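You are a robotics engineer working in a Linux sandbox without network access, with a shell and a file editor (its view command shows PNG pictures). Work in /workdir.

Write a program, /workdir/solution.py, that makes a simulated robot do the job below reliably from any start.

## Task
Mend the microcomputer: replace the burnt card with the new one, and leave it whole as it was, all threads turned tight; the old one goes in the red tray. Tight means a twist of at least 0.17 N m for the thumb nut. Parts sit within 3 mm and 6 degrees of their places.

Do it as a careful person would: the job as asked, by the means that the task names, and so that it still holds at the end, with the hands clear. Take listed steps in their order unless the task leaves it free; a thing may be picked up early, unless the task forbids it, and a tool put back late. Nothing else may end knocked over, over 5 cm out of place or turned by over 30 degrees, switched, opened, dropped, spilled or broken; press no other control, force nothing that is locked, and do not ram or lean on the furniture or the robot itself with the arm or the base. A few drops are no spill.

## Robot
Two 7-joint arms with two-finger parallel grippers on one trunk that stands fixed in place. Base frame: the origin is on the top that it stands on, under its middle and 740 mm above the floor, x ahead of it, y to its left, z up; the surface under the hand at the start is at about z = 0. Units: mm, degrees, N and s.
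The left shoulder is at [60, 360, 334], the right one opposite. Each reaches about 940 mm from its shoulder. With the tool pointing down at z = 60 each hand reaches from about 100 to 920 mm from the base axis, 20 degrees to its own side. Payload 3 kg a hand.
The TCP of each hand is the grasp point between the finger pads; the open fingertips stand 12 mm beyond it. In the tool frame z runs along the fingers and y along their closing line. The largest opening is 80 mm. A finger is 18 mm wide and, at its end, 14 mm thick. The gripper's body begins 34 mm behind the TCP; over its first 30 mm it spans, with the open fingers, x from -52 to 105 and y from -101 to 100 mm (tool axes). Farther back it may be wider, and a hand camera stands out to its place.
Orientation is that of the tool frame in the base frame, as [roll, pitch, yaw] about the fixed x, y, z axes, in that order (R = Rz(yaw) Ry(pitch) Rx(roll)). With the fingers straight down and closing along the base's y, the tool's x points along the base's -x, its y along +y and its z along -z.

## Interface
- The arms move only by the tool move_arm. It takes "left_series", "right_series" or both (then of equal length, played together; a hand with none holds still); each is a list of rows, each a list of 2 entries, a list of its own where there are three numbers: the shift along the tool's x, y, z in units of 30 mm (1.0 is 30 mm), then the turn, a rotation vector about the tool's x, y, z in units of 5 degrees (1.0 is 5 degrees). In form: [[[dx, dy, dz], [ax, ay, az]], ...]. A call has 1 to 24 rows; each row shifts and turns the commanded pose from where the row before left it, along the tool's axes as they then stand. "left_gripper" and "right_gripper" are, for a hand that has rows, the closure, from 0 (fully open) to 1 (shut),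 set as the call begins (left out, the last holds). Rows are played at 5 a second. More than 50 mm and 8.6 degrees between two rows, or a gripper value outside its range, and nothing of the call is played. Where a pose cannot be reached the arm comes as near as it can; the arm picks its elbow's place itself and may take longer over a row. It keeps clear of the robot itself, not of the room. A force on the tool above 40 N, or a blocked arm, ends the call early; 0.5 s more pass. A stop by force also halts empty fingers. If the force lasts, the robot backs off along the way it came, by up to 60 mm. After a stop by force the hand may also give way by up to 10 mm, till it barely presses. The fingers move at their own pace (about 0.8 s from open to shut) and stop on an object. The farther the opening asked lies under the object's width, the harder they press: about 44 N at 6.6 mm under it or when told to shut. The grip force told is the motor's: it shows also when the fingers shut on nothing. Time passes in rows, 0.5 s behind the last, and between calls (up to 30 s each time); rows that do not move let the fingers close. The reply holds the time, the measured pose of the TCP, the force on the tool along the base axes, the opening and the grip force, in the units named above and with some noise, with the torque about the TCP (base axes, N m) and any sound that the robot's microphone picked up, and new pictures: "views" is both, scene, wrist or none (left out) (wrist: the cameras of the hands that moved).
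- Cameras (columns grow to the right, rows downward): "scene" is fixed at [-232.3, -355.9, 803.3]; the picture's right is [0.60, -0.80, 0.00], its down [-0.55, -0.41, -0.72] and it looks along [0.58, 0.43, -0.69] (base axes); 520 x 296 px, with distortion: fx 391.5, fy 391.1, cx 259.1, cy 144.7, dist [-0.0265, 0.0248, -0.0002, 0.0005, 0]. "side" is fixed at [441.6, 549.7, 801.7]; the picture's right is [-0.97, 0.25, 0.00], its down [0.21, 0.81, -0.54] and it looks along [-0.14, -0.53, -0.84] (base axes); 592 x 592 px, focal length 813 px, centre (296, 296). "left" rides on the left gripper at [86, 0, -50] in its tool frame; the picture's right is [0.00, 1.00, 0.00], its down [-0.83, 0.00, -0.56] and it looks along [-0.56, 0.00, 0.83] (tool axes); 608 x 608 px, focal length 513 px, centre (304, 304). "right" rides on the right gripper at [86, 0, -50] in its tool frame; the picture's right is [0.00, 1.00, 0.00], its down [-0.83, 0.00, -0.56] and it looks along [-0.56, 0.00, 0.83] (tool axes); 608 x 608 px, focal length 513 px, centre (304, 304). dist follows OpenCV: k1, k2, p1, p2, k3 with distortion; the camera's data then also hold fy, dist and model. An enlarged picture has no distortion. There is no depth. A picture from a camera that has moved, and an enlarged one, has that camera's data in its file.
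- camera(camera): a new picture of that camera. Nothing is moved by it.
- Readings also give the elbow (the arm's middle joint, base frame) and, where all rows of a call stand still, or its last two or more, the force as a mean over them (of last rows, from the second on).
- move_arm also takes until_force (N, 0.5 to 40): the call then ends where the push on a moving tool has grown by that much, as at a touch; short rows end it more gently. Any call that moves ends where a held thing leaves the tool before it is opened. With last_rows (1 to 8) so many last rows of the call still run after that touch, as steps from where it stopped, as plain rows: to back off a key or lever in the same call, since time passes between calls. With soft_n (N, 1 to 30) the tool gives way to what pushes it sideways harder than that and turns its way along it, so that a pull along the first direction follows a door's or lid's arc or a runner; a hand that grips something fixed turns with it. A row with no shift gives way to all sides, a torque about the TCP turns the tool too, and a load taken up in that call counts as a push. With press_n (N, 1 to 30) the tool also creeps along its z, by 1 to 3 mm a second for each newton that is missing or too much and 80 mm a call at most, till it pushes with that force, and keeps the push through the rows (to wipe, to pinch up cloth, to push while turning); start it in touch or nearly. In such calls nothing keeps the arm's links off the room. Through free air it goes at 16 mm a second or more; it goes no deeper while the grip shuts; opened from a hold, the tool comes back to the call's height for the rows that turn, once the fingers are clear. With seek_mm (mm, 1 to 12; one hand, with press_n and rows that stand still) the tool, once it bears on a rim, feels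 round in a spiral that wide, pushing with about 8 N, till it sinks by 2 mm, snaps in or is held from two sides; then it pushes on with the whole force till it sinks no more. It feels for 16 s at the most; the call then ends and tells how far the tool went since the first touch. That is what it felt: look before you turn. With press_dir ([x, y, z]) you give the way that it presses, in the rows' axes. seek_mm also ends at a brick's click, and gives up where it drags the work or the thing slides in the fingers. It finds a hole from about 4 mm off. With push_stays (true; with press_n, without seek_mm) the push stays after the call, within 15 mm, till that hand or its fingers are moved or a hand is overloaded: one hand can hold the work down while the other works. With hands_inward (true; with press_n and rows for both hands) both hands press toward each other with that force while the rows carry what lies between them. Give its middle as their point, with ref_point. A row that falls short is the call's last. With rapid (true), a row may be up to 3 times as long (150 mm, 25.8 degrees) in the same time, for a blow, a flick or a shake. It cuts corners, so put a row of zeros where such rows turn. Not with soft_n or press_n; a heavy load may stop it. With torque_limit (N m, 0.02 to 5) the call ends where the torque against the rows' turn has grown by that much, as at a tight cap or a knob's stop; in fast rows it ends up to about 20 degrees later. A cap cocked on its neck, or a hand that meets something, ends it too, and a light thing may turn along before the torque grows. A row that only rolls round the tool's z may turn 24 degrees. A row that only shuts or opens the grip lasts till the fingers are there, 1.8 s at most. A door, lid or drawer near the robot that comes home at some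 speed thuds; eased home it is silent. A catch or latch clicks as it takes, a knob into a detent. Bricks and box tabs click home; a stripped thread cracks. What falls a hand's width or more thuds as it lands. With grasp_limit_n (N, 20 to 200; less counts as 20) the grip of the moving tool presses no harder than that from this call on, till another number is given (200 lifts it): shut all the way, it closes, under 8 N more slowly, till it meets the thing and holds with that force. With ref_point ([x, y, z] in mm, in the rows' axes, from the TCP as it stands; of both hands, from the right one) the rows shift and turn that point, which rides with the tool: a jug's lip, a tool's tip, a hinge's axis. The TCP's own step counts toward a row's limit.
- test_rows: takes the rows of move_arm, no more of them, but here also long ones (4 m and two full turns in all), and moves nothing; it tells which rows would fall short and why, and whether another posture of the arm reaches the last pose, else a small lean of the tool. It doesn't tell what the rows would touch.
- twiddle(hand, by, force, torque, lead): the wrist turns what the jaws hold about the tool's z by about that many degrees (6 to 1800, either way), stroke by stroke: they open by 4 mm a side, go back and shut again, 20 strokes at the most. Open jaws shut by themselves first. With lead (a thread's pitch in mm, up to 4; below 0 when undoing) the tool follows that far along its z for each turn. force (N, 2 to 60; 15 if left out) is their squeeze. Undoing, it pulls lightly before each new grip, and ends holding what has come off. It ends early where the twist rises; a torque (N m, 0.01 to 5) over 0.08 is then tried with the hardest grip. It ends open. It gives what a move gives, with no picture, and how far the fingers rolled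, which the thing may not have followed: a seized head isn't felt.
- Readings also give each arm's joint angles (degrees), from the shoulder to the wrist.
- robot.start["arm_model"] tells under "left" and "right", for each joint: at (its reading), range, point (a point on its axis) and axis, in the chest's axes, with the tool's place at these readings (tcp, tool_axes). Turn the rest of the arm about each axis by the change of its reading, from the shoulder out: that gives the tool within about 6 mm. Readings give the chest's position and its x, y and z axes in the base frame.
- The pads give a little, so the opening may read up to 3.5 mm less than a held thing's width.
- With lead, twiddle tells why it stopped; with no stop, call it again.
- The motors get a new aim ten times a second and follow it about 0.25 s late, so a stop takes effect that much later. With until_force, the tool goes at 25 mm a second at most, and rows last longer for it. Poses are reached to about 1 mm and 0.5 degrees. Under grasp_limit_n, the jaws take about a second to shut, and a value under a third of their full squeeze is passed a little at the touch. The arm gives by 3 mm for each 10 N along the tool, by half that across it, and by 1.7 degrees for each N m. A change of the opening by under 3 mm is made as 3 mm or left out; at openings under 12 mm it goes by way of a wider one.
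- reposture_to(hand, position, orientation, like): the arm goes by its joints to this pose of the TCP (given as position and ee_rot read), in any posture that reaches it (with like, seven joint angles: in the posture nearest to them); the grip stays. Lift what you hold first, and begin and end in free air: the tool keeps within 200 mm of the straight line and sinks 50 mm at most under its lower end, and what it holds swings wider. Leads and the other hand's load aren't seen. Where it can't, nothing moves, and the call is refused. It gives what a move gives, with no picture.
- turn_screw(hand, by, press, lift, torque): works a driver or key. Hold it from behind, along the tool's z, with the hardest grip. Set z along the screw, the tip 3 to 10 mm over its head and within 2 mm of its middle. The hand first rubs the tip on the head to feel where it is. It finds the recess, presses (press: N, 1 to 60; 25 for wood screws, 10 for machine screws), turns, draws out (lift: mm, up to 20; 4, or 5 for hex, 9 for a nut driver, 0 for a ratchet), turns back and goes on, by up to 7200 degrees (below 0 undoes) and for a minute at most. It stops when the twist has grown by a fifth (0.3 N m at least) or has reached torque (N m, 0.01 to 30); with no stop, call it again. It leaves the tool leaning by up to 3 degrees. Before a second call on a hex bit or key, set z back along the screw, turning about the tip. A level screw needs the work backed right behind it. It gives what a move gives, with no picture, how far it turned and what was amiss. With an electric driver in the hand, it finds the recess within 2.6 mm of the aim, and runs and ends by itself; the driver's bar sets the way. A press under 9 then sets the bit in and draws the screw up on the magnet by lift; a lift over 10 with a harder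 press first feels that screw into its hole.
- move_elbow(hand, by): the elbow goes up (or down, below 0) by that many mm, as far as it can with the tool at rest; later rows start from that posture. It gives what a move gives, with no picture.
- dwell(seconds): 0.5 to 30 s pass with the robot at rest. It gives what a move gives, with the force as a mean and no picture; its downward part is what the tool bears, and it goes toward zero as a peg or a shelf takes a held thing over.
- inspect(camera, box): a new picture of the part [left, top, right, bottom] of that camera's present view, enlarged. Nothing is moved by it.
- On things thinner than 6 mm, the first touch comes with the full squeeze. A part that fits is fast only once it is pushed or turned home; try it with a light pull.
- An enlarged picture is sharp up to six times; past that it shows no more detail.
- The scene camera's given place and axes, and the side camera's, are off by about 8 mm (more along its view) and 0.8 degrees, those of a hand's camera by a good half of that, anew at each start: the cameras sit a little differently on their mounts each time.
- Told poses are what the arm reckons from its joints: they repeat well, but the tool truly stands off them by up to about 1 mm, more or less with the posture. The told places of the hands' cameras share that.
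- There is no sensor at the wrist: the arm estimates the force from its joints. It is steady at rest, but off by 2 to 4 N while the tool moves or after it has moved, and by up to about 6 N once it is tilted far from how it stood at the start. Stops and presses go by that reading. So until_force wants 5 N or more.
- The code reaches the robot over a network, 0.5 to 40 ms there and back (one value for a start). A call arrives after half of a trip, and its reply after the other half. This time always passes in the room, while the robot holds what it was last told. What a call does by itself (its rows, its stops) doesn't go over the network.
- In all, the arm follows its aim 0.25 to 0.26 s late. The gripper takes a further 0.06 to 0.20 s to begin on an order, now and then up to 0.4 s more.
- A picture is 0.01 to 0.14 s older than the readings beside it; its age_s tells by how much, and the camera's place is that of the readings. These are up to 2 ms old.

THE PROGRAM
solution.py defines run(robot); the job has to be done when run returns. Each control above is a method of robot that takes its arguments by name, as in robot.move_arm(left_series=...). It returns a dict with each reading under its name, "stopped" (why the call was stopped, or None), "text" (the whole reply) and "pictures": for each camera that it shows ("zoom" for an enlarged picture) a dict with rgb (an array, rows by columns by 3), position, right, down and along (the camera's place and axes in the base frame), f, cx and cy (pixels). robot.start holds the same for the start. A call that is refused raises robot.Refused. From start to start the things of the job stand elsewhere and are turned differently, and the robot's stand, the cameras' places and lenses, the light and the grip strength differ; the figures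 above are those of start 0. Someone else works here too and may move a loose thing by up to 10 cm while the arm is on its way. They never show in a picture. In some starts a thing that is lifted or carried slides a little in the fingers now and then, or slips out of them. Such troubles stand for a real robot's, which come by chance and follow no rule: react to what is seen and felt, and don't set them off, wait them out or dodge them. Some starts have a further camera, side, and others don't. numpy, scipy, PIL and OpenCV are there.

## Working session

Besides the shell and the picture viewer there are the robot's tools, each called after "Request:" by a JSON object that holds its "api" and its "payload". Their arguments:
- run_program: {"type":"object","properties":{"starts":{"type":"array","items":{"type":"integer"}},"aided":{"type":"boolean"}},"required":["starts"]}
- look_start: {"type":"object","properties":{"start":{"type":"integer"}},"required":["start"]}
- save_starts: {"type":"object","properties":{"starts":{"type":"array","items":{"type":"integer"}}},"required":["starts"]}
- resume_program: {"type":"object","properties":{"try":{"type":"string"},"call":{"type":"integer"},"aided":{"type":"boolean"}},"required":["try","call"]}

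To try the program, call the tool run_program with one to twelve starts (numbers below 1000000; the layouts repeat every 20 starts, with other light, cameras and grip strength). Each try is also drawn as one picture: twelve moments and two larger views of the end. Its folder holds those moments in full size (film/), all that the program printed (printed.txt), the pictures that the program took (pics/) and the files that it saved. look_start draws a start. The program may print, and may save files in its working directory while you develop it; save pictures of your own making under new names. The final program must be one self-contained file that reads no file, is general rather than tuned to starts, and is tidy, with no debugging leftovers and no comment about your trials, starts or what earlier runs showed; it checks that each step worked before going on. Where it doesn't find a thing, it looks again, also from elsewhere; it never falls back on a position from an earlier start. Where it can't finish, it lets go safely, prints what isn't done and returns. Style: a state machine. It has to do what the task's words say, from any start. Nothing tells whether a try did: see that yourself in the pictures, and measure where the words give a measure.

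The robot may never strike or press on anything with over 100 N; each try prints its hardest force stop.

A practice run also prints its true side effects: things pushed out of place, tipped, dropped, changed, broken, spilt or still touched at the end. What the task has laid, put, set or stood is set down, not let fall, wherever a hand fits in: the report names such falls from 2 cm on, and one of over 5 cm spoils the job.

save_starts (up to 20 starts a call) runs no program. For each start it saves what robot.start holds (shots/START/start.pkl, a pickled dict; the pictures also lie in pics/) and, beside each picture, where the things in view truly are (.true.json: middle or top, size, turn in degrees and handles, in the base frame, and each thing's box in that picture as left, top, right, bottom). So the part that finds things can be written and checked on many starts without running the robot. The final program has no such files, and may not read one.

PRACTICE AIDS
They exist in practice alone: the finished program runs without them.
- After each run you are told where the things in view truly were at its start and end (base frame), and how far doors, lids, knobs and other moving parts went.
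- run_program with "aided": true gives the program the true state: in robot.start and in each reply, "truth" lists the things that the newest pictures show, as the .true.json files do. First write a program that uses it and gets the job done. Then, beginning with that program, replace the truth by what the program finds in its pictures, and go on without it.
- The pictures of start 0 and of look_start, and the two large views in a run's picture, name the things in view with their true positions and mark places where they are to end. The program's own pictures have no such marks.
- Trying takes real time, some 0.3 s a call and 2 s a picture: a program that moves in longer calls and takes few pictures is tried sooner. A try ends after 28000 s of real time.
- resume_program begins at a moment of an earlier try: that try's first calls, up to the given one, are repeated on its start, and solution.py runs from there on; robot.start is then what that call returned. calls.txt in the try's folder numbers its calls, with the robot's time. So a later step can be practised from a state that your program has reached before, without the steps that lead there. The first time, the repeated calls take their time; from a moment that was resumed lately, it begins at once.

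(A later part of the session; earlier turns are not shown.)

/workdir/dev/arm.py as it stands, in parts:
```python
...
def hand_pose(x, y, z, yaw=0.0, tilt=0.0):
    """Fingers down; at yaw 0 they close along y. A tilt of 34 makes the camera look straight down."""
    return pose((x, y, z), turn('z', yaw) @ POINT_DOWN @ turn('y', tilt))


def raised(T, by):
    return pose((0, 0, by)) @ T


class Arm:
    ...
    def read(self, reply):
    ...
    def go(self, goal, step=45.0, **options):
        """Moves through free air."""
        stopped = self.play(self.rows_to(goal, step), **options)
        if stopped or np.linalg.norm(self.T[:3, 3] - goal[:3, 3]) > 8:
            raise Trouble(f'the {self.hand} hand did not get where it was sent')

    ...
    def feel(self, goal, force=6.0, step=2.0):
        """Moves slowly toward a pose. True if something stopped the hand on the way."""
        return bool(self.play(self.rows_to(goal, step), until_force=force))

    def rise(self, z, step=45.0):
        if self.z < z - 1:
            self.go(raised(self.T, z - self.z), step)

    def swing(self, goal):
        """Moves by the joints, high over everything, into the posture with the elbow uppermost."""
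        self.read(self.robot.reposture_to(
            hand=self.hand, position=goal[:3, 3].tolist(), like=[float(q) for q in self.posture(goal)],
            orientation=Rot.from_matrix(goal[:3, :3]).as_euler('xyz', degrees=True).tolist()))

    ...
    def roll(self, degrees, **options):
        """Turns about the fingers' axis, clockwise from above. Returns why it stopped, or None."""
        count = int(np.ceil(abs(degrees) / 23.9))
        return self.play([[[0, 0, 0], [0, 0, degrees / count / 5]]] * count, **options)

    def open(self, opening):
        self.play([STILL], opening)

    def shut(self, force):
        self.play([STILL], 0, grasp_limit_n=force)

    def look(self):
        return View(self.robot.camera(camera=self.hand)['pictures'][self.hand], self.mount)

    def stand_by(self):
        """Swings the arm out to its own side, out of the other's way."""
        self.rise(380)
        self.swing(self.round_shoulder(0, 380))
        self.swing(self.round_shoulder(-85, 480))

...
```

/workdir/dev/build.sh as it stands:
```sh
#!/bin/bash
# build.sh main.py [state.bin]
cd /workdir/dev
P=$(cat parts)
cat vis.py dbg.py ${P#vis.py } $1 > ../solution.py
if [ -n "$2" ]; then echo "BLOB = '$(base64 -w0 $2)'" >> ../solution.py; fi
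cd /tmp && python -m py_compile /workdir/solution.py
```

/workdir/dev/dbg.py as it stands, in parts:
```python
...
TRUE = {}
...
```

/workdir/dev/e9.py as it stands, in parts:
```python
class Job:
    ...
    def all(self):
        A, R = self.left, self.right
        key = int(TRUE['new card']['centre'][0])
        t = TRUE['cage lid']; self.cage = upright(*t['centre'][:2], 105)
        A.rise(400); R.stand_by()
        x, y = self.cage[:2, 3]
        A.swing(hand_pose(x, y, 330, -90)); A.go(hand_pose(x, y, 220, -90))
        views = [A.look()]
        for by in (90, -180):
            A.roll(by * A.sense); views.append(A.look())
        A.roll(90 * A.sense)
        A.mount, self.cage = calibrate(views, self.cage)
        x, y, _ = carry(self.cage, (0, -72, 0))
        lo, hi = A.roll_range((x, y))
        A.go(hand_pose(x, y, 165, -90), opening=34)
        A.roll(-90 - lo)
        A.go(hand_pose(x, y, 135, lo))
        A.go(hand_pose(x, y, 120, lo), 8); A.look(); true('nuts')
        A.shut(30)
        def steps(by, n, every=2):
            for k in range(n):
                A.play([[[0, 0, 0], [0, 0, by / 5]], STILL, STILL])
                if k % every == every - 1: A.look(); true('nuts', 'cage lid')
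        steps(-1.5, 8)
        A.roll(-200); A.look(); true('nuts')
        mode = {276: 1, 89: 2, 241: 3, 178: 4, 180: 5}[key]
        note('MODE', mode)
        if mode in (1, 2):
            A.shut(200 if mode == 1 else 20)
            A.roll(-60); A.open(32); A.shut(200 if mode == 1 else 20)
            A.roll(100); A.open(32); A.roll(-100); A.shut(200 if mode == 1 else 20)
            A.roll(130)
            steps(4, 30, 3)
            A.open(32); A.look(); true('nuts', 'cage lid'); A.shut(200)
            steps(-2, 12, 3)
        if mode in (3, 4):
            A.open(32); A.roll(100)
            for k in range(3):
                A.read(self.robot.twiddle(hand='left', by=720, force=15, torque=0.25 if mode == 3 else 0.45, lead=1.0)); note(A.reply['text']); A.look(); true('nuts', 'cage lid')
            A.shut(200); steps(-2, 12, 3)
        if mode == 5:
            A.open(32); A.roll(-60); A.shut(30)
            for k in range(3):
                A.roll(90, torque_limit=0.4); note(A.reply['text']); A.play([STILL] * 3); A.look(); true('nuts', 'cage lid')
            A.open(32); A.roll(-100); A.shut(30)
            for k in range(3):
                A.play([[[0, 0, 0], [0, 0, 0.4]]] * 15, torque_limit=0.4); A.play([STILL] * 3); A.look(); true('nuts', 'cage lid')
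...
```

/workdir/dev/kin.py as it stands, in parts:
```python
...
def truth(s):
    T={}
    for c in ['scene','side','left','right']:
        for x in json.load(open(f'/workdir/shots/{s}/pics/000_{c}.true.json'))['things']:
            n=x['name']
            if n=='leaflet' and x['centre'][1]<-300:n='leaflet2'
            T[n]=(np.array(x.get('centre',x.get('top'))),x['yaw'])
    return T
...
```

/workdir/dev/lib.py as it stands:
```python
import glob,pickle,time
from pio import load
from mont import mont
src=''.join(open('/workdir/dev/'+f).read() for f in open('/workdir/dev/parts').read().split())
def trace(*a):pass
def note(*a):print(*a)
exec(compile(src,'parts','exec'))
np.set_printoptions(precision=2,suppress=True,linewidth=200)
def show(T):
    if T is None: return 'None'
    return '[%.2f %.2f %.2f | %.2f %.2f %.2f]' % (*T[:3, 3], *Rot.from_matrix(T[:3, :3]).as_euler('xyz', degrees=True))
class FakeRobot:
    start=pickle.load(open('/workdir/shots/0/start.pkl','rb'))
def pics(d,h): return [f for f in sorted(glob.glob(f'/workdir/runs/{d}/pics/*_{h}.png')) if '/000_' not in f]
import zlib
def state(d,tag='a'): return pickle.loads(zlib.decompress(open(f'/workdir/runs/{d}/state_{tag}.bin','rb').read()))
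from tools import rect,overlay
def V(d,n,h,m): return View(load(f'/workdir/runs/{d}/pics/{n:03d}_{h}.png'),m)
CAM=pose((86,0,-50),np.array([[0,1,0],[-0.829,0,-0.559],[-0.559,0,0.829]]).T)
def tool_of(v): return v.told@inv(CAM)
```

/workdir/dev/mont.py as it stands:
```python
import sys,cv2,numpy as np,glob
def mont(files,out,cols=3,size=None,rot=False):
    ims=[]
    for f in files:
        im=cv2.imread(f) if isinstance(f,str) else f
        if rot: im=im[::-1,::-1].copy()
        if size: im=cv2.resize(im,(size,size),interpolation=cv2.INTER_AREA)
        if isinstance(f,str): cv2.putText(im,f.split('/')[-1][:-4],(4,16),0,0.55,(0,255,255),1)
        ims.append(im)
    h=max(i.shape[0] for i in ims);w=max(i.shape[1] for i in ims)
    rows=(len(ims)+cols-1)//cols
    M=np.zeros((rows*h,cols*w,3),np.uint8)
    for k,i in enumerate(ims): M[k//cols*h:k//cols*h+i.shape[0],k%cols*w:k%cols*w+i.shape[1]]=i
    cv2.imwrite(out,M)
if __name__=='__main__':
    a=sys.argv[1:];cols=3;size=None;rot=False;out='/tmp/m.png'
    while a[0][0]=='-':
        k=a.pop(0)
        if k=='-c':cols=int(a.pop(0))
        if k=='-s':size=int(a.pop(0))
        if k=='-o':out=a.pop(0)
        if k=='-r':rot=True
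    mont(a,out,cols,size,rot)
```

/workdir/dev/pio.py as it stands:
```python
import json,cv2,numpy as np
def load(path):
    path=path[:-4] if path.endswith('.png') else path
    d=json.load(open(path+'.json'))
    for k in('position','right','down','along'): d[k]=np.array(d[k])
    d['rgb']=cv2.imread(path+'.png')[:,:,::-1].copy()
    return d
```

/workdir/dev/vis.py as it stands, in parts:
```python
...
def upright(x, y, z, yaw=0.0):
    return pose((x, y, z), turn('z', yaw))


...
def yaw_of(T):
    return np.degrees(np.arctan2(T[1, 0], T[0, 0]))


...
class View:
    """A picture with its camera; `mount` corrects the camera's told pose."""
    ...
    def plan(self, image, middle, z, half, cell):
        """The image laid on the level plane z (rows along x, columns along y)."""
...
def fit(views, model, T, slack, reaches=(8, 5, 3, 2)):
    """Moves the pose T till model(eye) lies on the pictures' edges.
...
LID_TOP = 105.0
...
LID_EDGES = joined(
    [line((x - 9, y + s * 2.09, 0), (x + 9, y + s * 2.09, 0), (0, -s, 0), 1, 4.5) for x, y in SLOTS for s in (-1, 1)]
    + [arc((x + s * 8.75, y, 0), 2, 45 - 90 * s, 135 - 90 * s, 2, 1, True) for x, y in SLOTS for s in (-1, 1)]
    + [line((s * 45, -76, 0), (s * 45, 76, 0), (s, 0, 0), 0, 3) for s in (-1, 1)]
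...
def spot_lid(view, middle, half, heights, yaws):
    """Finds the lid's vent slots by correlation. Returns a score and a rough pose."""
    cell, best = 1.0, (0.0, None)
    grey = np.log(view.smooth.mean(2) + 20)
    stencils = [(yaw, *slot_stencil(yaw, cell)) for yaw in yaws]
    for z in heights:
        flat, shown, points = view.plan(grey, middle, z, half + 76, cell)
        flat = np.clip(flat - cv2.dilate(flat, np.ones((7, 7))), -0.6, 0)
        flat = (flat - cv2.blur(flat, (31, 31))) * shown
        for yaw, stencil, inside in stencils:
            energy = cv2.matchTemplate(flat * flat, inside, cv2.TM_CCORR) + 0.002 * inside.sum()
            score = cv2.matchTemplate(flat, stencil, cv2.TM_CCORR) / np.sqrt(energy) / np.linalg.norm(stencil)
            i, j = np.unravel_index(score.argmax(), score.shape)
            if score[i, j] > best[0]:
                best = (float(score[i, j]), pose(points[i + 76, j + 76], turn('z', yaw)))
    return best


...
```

View /tmp/m.png

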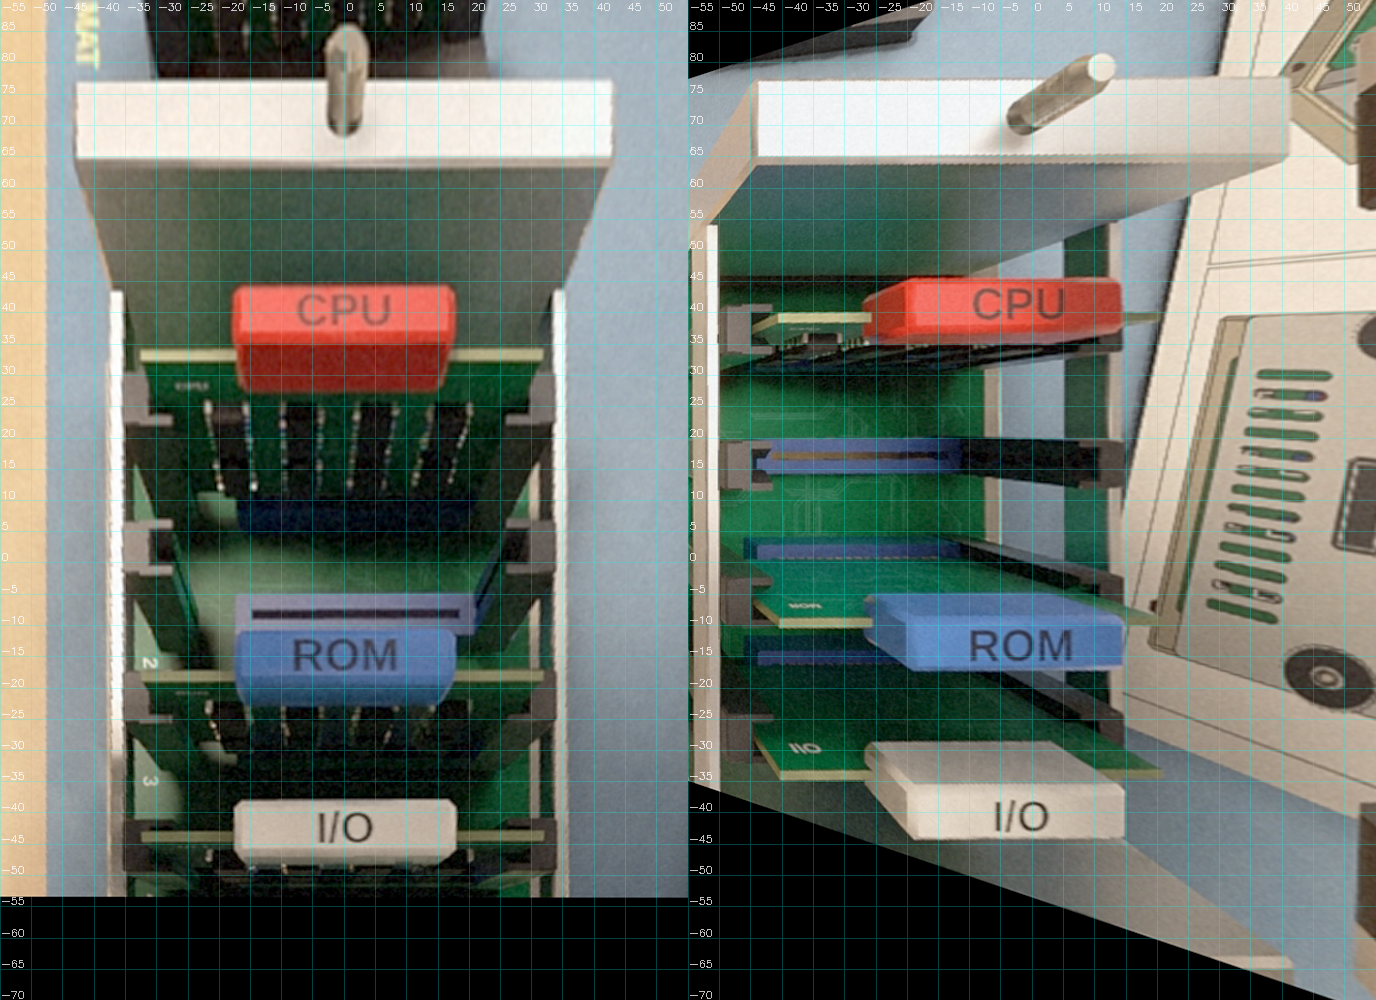

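View /tmp/m2.png

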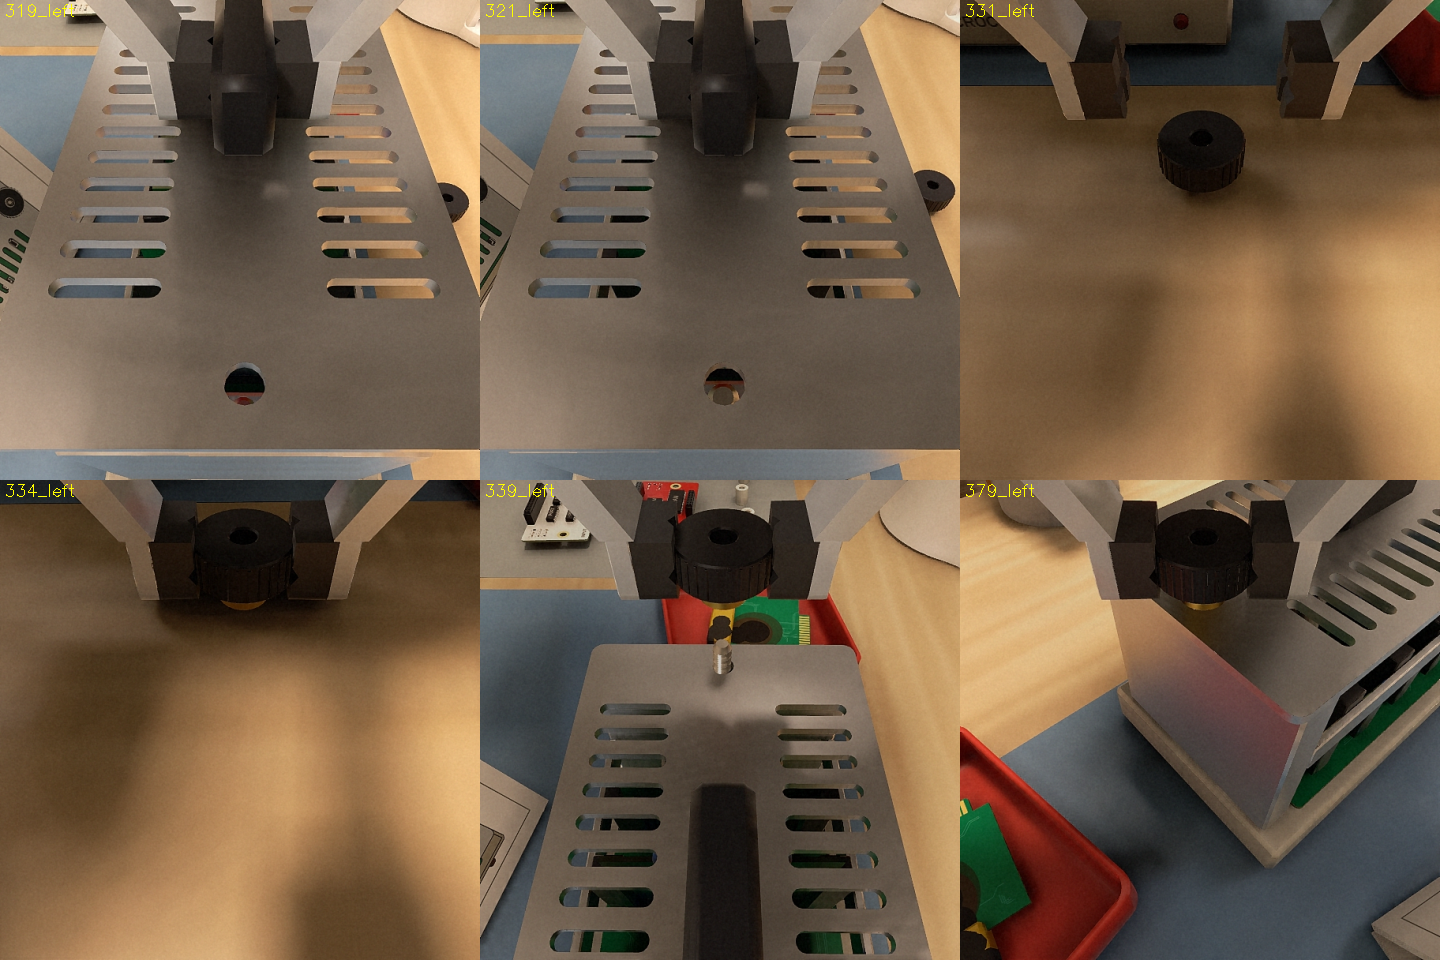

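```bash
cd /workdir; ls runs/011_start20/film; python - <<'E'
import cv2,numpy as np,glob
ims=[]
for f in ['start0/pics/000_side.png']+sorted(glob.glob('shots/*/pics/000_side.png'))[1:6]:
    ims.append(cv2.resize(cv2.imread(f),(500,500)))
cv2.imwrite('/tmp/m.png',np.vstack([np.hstack(ims[:3]),np.hstack(ims[3:6])]))
E
```

```text
00_282s.png
01_297s.png
02_313s.png
03_313s.png
04_330s.png
05_349s.png
06_369s.png
07_388s.png
08_409s.png
09_409s.png
10_431s.png
11_448s.png
```

View /tmp/m.png

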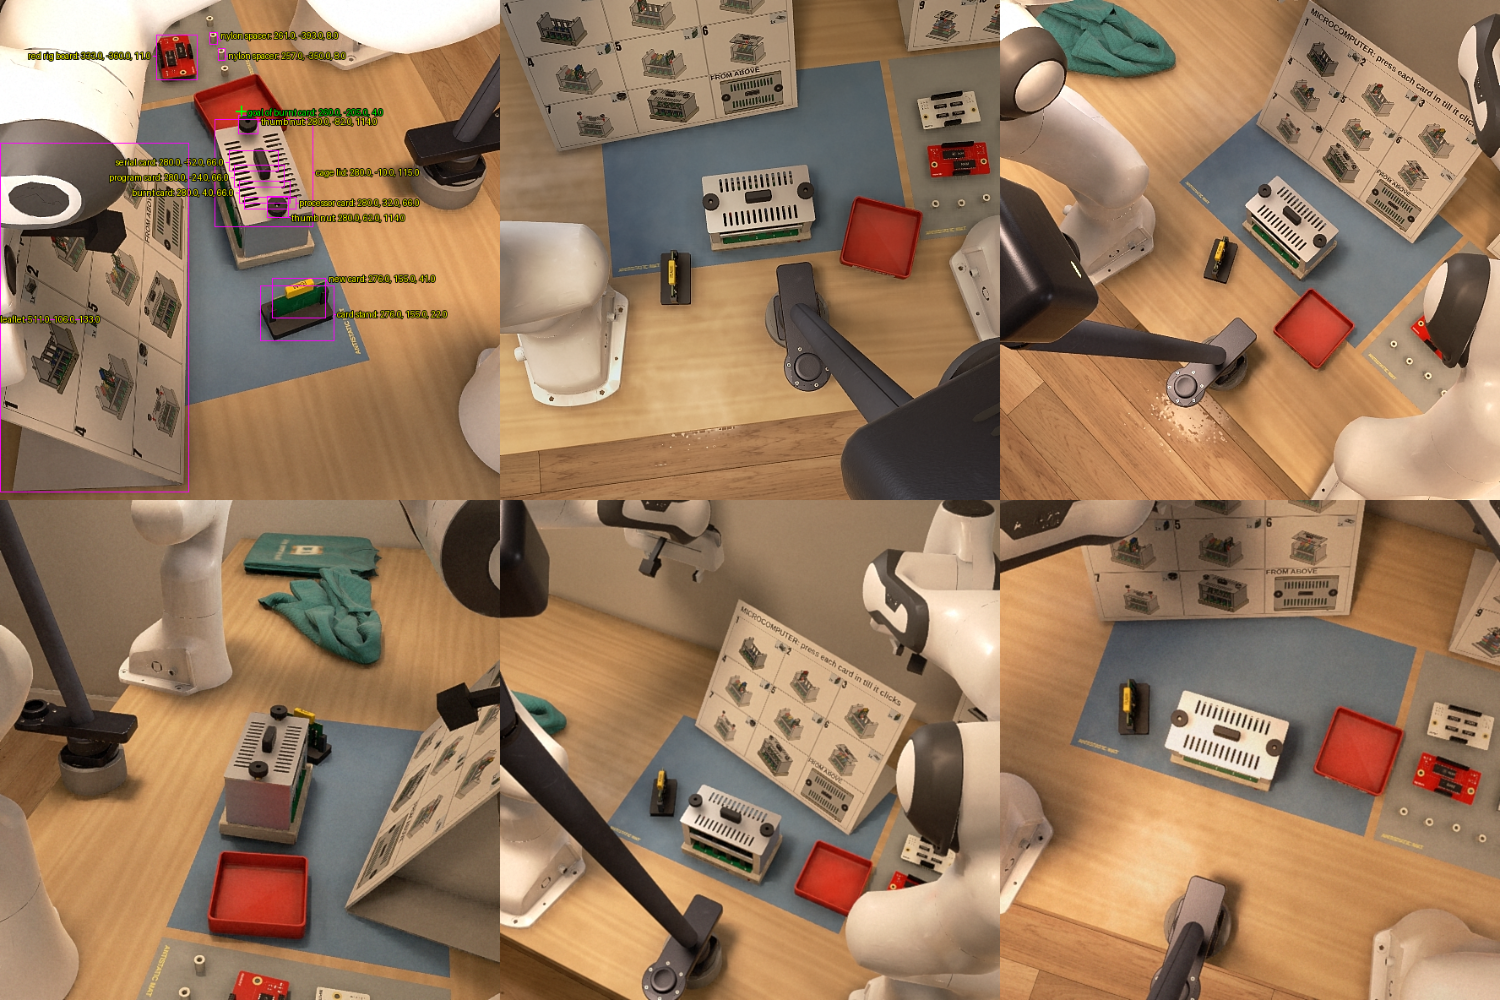

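```bash
cd /workdir/dev; python - <<'E'
s=open('vis.py').read()
s=s.replace("(0, -s, 0), 1, 4.5)","(0, -s, 0), 0, 4.5)").replace("135 - 90 * s, 2, 1, True)","135 - 90 * s, 2, 0, True)")
s=s.replace("""    grey = np.log(view.smooth.mean(2) + 20)
""","""    shades = np.uint8(90 * np.log(view.smooth / 20 + 1))
""")
s=s.replace("""view.plan(grey, middle, z, half + 76, cell)
        flat = np.clip(flat - cv2.dilate(flat, np.ones((7, 7))), -0.6, 0)
""","""view.plan(shades, middle, z, half + 76, cell)
        flat = -np.minimum(np.abs(np.float32(flat) - cv2.medianBlur(flat, 27)).max(2) / 90, 0.5)
""")
open('vis.py','w').write(s)
E
cat > /tmp/c1.py <<'E'
import sys; sys.path.insert(0,'/workdir/dev')
from lib import *
from kin import truth
for d in sorted(glob.glob('/workdir/runs/012*'))+sorted(glob.glob('/workdir/runs/009*'))+sorted(glob.glob('/workdir/runs/008*')):
    d=d.split('/')[-1];c=truth(int(d.split('start')[1])%20)['cage lid'][0][:2]
    lid=upright(*c,105)
    fs=pics(d,'left'); 
    o=''
    if d[:3]!='012':
        sc,T=spot_lid(View(load(fs[1])), (230, 15), 150, [105], np.arange(-90, 90, 3.)); o='survey %.2f %s'%(sc,(T[:2,3]-c)); fs=fs[3:]
    for h,fl in (('L',fs[:3]),('R',pics(d,'right')[:3])):
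      if len(fl)<3: continue
      o+=' '+h
      for f in fl:
        v=View(load(f))
        score, rough = spot_lid(v, lid[:2, 3], 28, LID_TOP + np.arange(-16, 17, 4.0), yaw_of(lid) + np.arange(-3, 4, 1.5))
        T, share = fit([v], lid_model, rough, (3, 3, 3, 1, 1, 1), (6, 4, 3, 2, 2))
        o+=' (%.2f %.2f)'%(score,share)
    print(d,o)
E
python /tmp/c1.py
```

```text
012_start20  L (0.76 1.00) (0.70 0.98) (0.79 1.00)
012_start21  L (0.82 1.00) (0.67 1.00) (0.77 1.00)
012_start22  L (0.76 1.00) (0.68 1.00) (0.74 1.00)
012_start3  L (0.84 1.00) (0.69 1.00) (0.76 1.00)
012_start4  L (0.73 1.00) (0.71 0.98) (0.76 1.00)
009_start20 survey 0.66 [-1.  1.] L (0.76 1.00) (0.68 0.98) (0.80 1.00) R (0.73 0.98) (0.76 0.96) (0.61 1.00)
009_start21 survey 0.70 [ 1. 12.] L (0.82 1.00) (0.68 1.00) (0.76 1.00) R (0.66 1.00) (0.69 1.00) (0.60 0.99)
009_start29 survey 0.75 [5. 4.] L (0.83 1.00) (0.68 1.00) (0.79 0.99) R (0.70 1.00) (0.72 1.00) (0.59 0.99)
009_start35 survey 0.76 [ 5. -1.] L (0.77 1.00) (0.67 1.00) (0.77 0.99) R (0.67 1.00) (0.73 0.99) (0.61 1.00)
009_start38 survey 0.73 [-2. -1.] L (0.80 1.00) (0.67 1.00) (0.79 1.00) R (0.67 1.00) (0.71 1.00) (0.58 1.00)
008_start21 survey 0.71 [ 0. 12.] L (0.65 1.00) (0.81 1.00) (0.75 1.00)
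008_start22 survey 0.73 [ 3. -4.] L (0.68 1.00) (0.76 1.00) (0.75 0.99)
008_start29 survey 0.76 [5. 4.] L (0.69 1.00) (0.82 1.00) (0.78 1.00)
008_start30 survey 0.72 [-2.  2.] L (0.62 1.00) (0.74 1.00) (0.75 1.00)
008_start33 survey 0.73 [-7.  7.] L (0.65 1.00) (0.81 1.00) (0.74 1.00)
008_start35 survey 0.71 [ 5. -1.] L (0.66 1.00) (0.79 1.00) (0.77 0.99)
008_start38 survey 0.73 [-2. -1.] L (0.65 1.00) (0.83 1.00) (0.78 1.00)
008_start39 survey 0.76 [-2. -1.] L (0.65 1.00) (0.82 1.00) (0.74 1.00)
```

```bash
cd /workdir/dev; python - <<'E'
s=open('e9.py').read()
s=s.replace("""        t = TRUE['cage lid']; self.cage""","""        if key == 139:
            R.swing(hand_pose(380, -100, 330, 0))
            for yaw in (0, 45, 90, 180):
                R.swing(hand_pose(380, -100, 330, yaw))
                A.swing(hand_pose(380, 170, 400, -90, -56)); A.look()
            R.stand_by()
            A.swing(hand_pose(370, 330, 300, -90))
            A.shut(20); A.open(34)
            for tilt in (0, 45, 55, 65, 75, -22, -28, -35):
                A.go(hand_pose(370, 330, 90, -90 if tilt < 0 else -20, tilt))
                z = max(15, 52 * np.sin(np.radians(tilt)) - 34 * np.cos(np.radians(tilt)), -105 * np.sin(np.radians(tilt)) - 34 * np.cos(np.radians(tilt)))
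                A.go(raised(A.T, z + 8 - A.z), 15)
                A.feel(raised(A.T, -35), 5, 1.5); note('TILT', tilt, A.z, z)
                A.rise(90)
            return
        t = TRUE['cage lid']; self.cage""")
s=s.replace("steps(-1.5, 8)\n","")
s=s.replace("        A.shut(30)\n                A.roll(-200)","        A.shut(30)\n        A.roll(-200)")
s=s.replace("steps(4, 30, 3)","steps(6, 26, 2)").replace("steps(-2, 12, 3)","steps(-3, 9, 3)")
s=s.replace("{276: 1, 89: 2, 241: 3, 178: 4, 180: 5}","{276: 1, 89: 2, 241: 3, 178: 4, 180: 1}").replace("0.25 if mode == 3 else 0.45","0.25 if mode == 3 else 0.7")
open('e10.py','w').write(s)
E
grep -n "A.shut(30)" -A2 e10.py | head; ./build.sh e10.py
```

```text
41:        A.shut(30)
42-        def steps(by, n, every=2):
43-            for k in range(n):
--
63:            A.open(32); A.roll(-60); A.shut(30)
64-            for k in range(3):
65-                A.roll(90, torque_limit=0.4); note(A.reply['text']); A.play([STILL] * 3); A.look(); true('nuts', 'cage lid')
66:            A.open(32); A.roll(-100); A.shut(30)
67-            for k in range(3):
68-                A.play([[[0, 0, 0], [0, 0, 0.4]]] * 15, torque_limit=0.4); A.play([STILL] * 3); A.look(); true('nuts', 'cage lid')
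```

Request:
{"api": "run_program", "payload": {"starts": [28,3,4], "aided": true}}

```text
start 28: the program ran to its end; ended at 84 s after 51 calls; force stops 2, the hardest at 40 N; side effects: none; picture: runs/013_start28/film.png
truly, at the start (base frame, mm): cage lid middle [230.0, -60.0, 115.0], turned -90.0 degrees; processor card middle [230.0, -18.0, 66.0], turned -90.0 degrees; new card middle [139.0, 103.0, 41.0], turned -106.0 degrees; program card middle [230.0, -74.0, 66.0], turned -90.0 degrees; serial card middle [230.0, -102.0, 66.0], turned -90.0 degrees; thumb nut middle [230.0, 12.0, 114.0], turned -90.0 degrees; thumb nut middle [230.0, -132.0, 114.0], turned -90.0 degrees; burnt card middle [230.0, -46.0, 66.0], turned -90.0 degrees; red tray top [206.0, -231.0, 4.0], turned 80.0 degrees; leaflet middle [590.0, -570.0, 133.0], turned -90.0 degrees; leaflet middle [494.0, -38.0, 133.0], turned -104.0 degrees; white rig board middle [373.0, -410.0, 11.0], turned -88.0 degrees; red rig board middle [283.0, -410.0, 11.0], turned -93.0 degrees; rig base middle [305.0, -570.0, 48.0], turned -90.0 degrees
truly, at the end (base frame, mm): cage lid middle [230.0, -60.0, 115.0], turned -90.0 degrees; processor card middle [230.0, -18.0, 66.0], turned -90.0 degrees; new card middle [139.0, 103.0, 41.0], turned -106.0 degrees; program card middle [230.0, -74.0, 66.0], turned -90.0 degrees; serial card middle [230.0, -102.0, 66.0], turned -90.0 degrees; thumb nut middle [230.0, 12.0, 114.0], turned -90.0 degrees; thumb nut middle [230.0, -132.0, 114.0], turned -90.0 degrees; burnt card middle [230.0, -46.0, 66.0], turned -90.0 degrees; red tray top [206.0, -231.0, 4.0], turned 80.0 degrees; card stand middle [139.0, 104.0, 22.0], turned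 -106.0 degrees; teal t-shirt middle [255.0, 640.0, 24.0], its own corners (two of the hem, then the upper outer ends) [[270.0, 631.0, 28.0], [63.0, 674.0, 2.0], [185.0, 742.0, 1.0], [265.0, 738.0, 69.0]], the middle of its top edge [187.0, 793.0, 24.0], 22% lying open; leaflet middle [496.0, -39.0, 133.0], turned -105.0 degrees; card cage middle [230.0, -60.0, 58.0], turned -90.0 degrees; black cartridge middle [220.0, -1026.0, 9.0], turned -84.0 degrees

start 3: the program ran to its end; ended at 169 s after 59 calls; force stops 2, the hardest at 40 N; side effects: cage nut is still touched; picture: runs/013_start3/film.png
truly, at the start (base frame, mm): cage lid middle [230.0, -10.0, 115.0], turned -90.0 degrees; processor card middle [230.0, 32.0, 66.0], turned -90.0 degrees; new card middle [178.0, 128.0, 41.0], turned -95.0 degrees; program card middle [230.0, -24.0, 66.0], turned -90.0 degrees; serial card middle [230.0, -52.0, 66.0], turned -90.0 degrees; thumb nut middle [230.0, 62.0, 114.0], turned -90.0 degrees; thumb nut middle [230.0, -82.0, 114.0], turned -90.0 degrees; burnt card middle [230.0, 4.0, 66.0], turned -90.0 degrees; red tray top [195.0, -215.0, 4.0], turned 98.0 degrees; leaflet middle [570.0, 14.0, 133.0], turned -84.0 degrees; leaflet middle [590.0, -520.0, 133.0], turned -90.0 degrees; white rig board middle [373.0, -360.0, 11.0], turned -88.0 degrees; red rig board middle [283.0, -360.0, 11.0], turned -93.0 degrees; nylon spacer middle [211.0, -307.0, 8.0], turned -90.0 degrees; rig base middle [305.0, -520.0, 48.0], turned -90.0 degrees; nylon spacer middle [207.0, -350.0, 8.0], turned -90.0 degrees
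truly, at the end (base frame, mm): cage lid middle [215.0, -21.0, 115.0], turned -118.0 degrees; processor card middle [235.0, 16.0, 66.0], turned -118.0 degrees; new card middle [178.0, 128.0, 41.0], turned -95.0 degrees; program card middle [209.0, -33.0, 66.0], turned -118.0 degrees; serial card middle [195.0, -58.0, 66.0], turned -118.0 degrees; thumb nut middle [249.0, 43.0, 114.0], turned -118.0 degrees; thumb nut middle [181.0, -85.0, 114.0], turned -167.0 degrees; burnt card middle [222.0, -9.0, 66.0], turned -118.0 degrees; red tray top [195.0, -215.0, 4.0], turned 98.0 degrees; card cage middle [215.0, -21.0, 58.0], turned -118.0 degrees; red tray middle [195.0, -215.0, 13.0], turned -82.0 degrees; card stand middle [178.0, 129.0, 22.0], turned -95.0 degrees; nylon spacer middle [211.0, -307.0, 8.0], turned -90.0 degrees; nylon spacer middle [207.0, -350.0, 8.0], turned -90.0 degrees; red rig board middle [283.0, -360.0, 11.0], turned -93.0 degrees; nylon spacer middle [211.0, -393.0, 8.0], turned -90.0 degrees
FAILED Trouble('the left hand did not get where it was sent')

start 4: the program ran to its end; ended at 106 s after 153 calls; force stops 0; side effects: none; picture: runs/013_start4/film.png
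truly, at the start (base frame, mm): cage lid middle [280.0, -10.0, 115.0], turned -90.0 degrees; processor card middle [280.0, 32.0, 66.0], turned -90.0 degrees; new card middle [180.0, 170.0, 41.0], turned -76.0 degrees; program card middle [280.0, -24.0, 66.0], turned -90.0 degrees; serial card middle [280.0, -52.0, 66.0], turned -90.0 degrees; thumb nut middle [280.0, 62.0, 114.0], turned -90.0 degrees; thumb nut middle [280.0, -82.0, 114.0], turned -90.0 degrees; burnt card middle [280.0, 4.0, 66.0], turned -90.0 degrees; red tray top [230.0, -189.0, 4.0], turned 70.0 degrees; leaflet middle [525.0, 114.0, 133.0], turned -106.0 degrees; white rig board middle [423.0, -360.0, 11.0], turned -88.0 degrees; card cage middle [280.0, -10.0, 58.0], turned -90.0 degrees; red tray middle [230.0, -189.0, 13.0], turned -110.0 degrees; leaflet middle [640.0, -520.0, 133.0], turned -90.0 degrees; nylon spacer middle [257.0, -436.0, 8.0], turned -90.0 degrees; rig base middle [355.0, -520.0, 48.0], turned -90.0 degrees
truly, at the end (base frame, mm): cage lid middle [274.0, -13.0, 115.0], turned -85.0 degrees; processor card middle [270.0, 29.0, 66.0], turned -85.0 degrees; new card middle [180.0, 170.0, 41.0], turned -76.0 degrees; program card middle [275.0, -27.0, 66.0], turned -85.0 degrees; serial card middle [277.0, -55.0, 66.0], turned -85.0 degrees; thumb nut middle [268.0, 59.0, 114.0], turned -85.0 degrees; thumb nut middle [280.0, -85.0, 115.0], turned -129.0 degrees; burnt card middle [272.0, 1.0, 66.0], turned -85.0 degrees; red tray top [230.0, -189.0, 4.0], turned 70.0 degrees; card cage middle [274.0, -13.0, 58.0], turned -85.0 degrees; red tray middle [230.0, -189.0, 13.0], turned -110.0 degrees; card stand middle [180.0, 170.0, 22.0], turned -76.0 degrees;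 leaflet middle [525.0, 114.0, 133.0], turned -106.0 degrees; white rig board middle [423.0, -360.0, 11.0], turned -88.0 degrees; nylon spacer middle [257.0, -436.0, 8.0], turned -90.0 degrees; brass thumb nut middle [259.0, -491.0, 9.0], turned -90.0 degrees
FAILED Trouble('the left hand did not get where it was sent')
```

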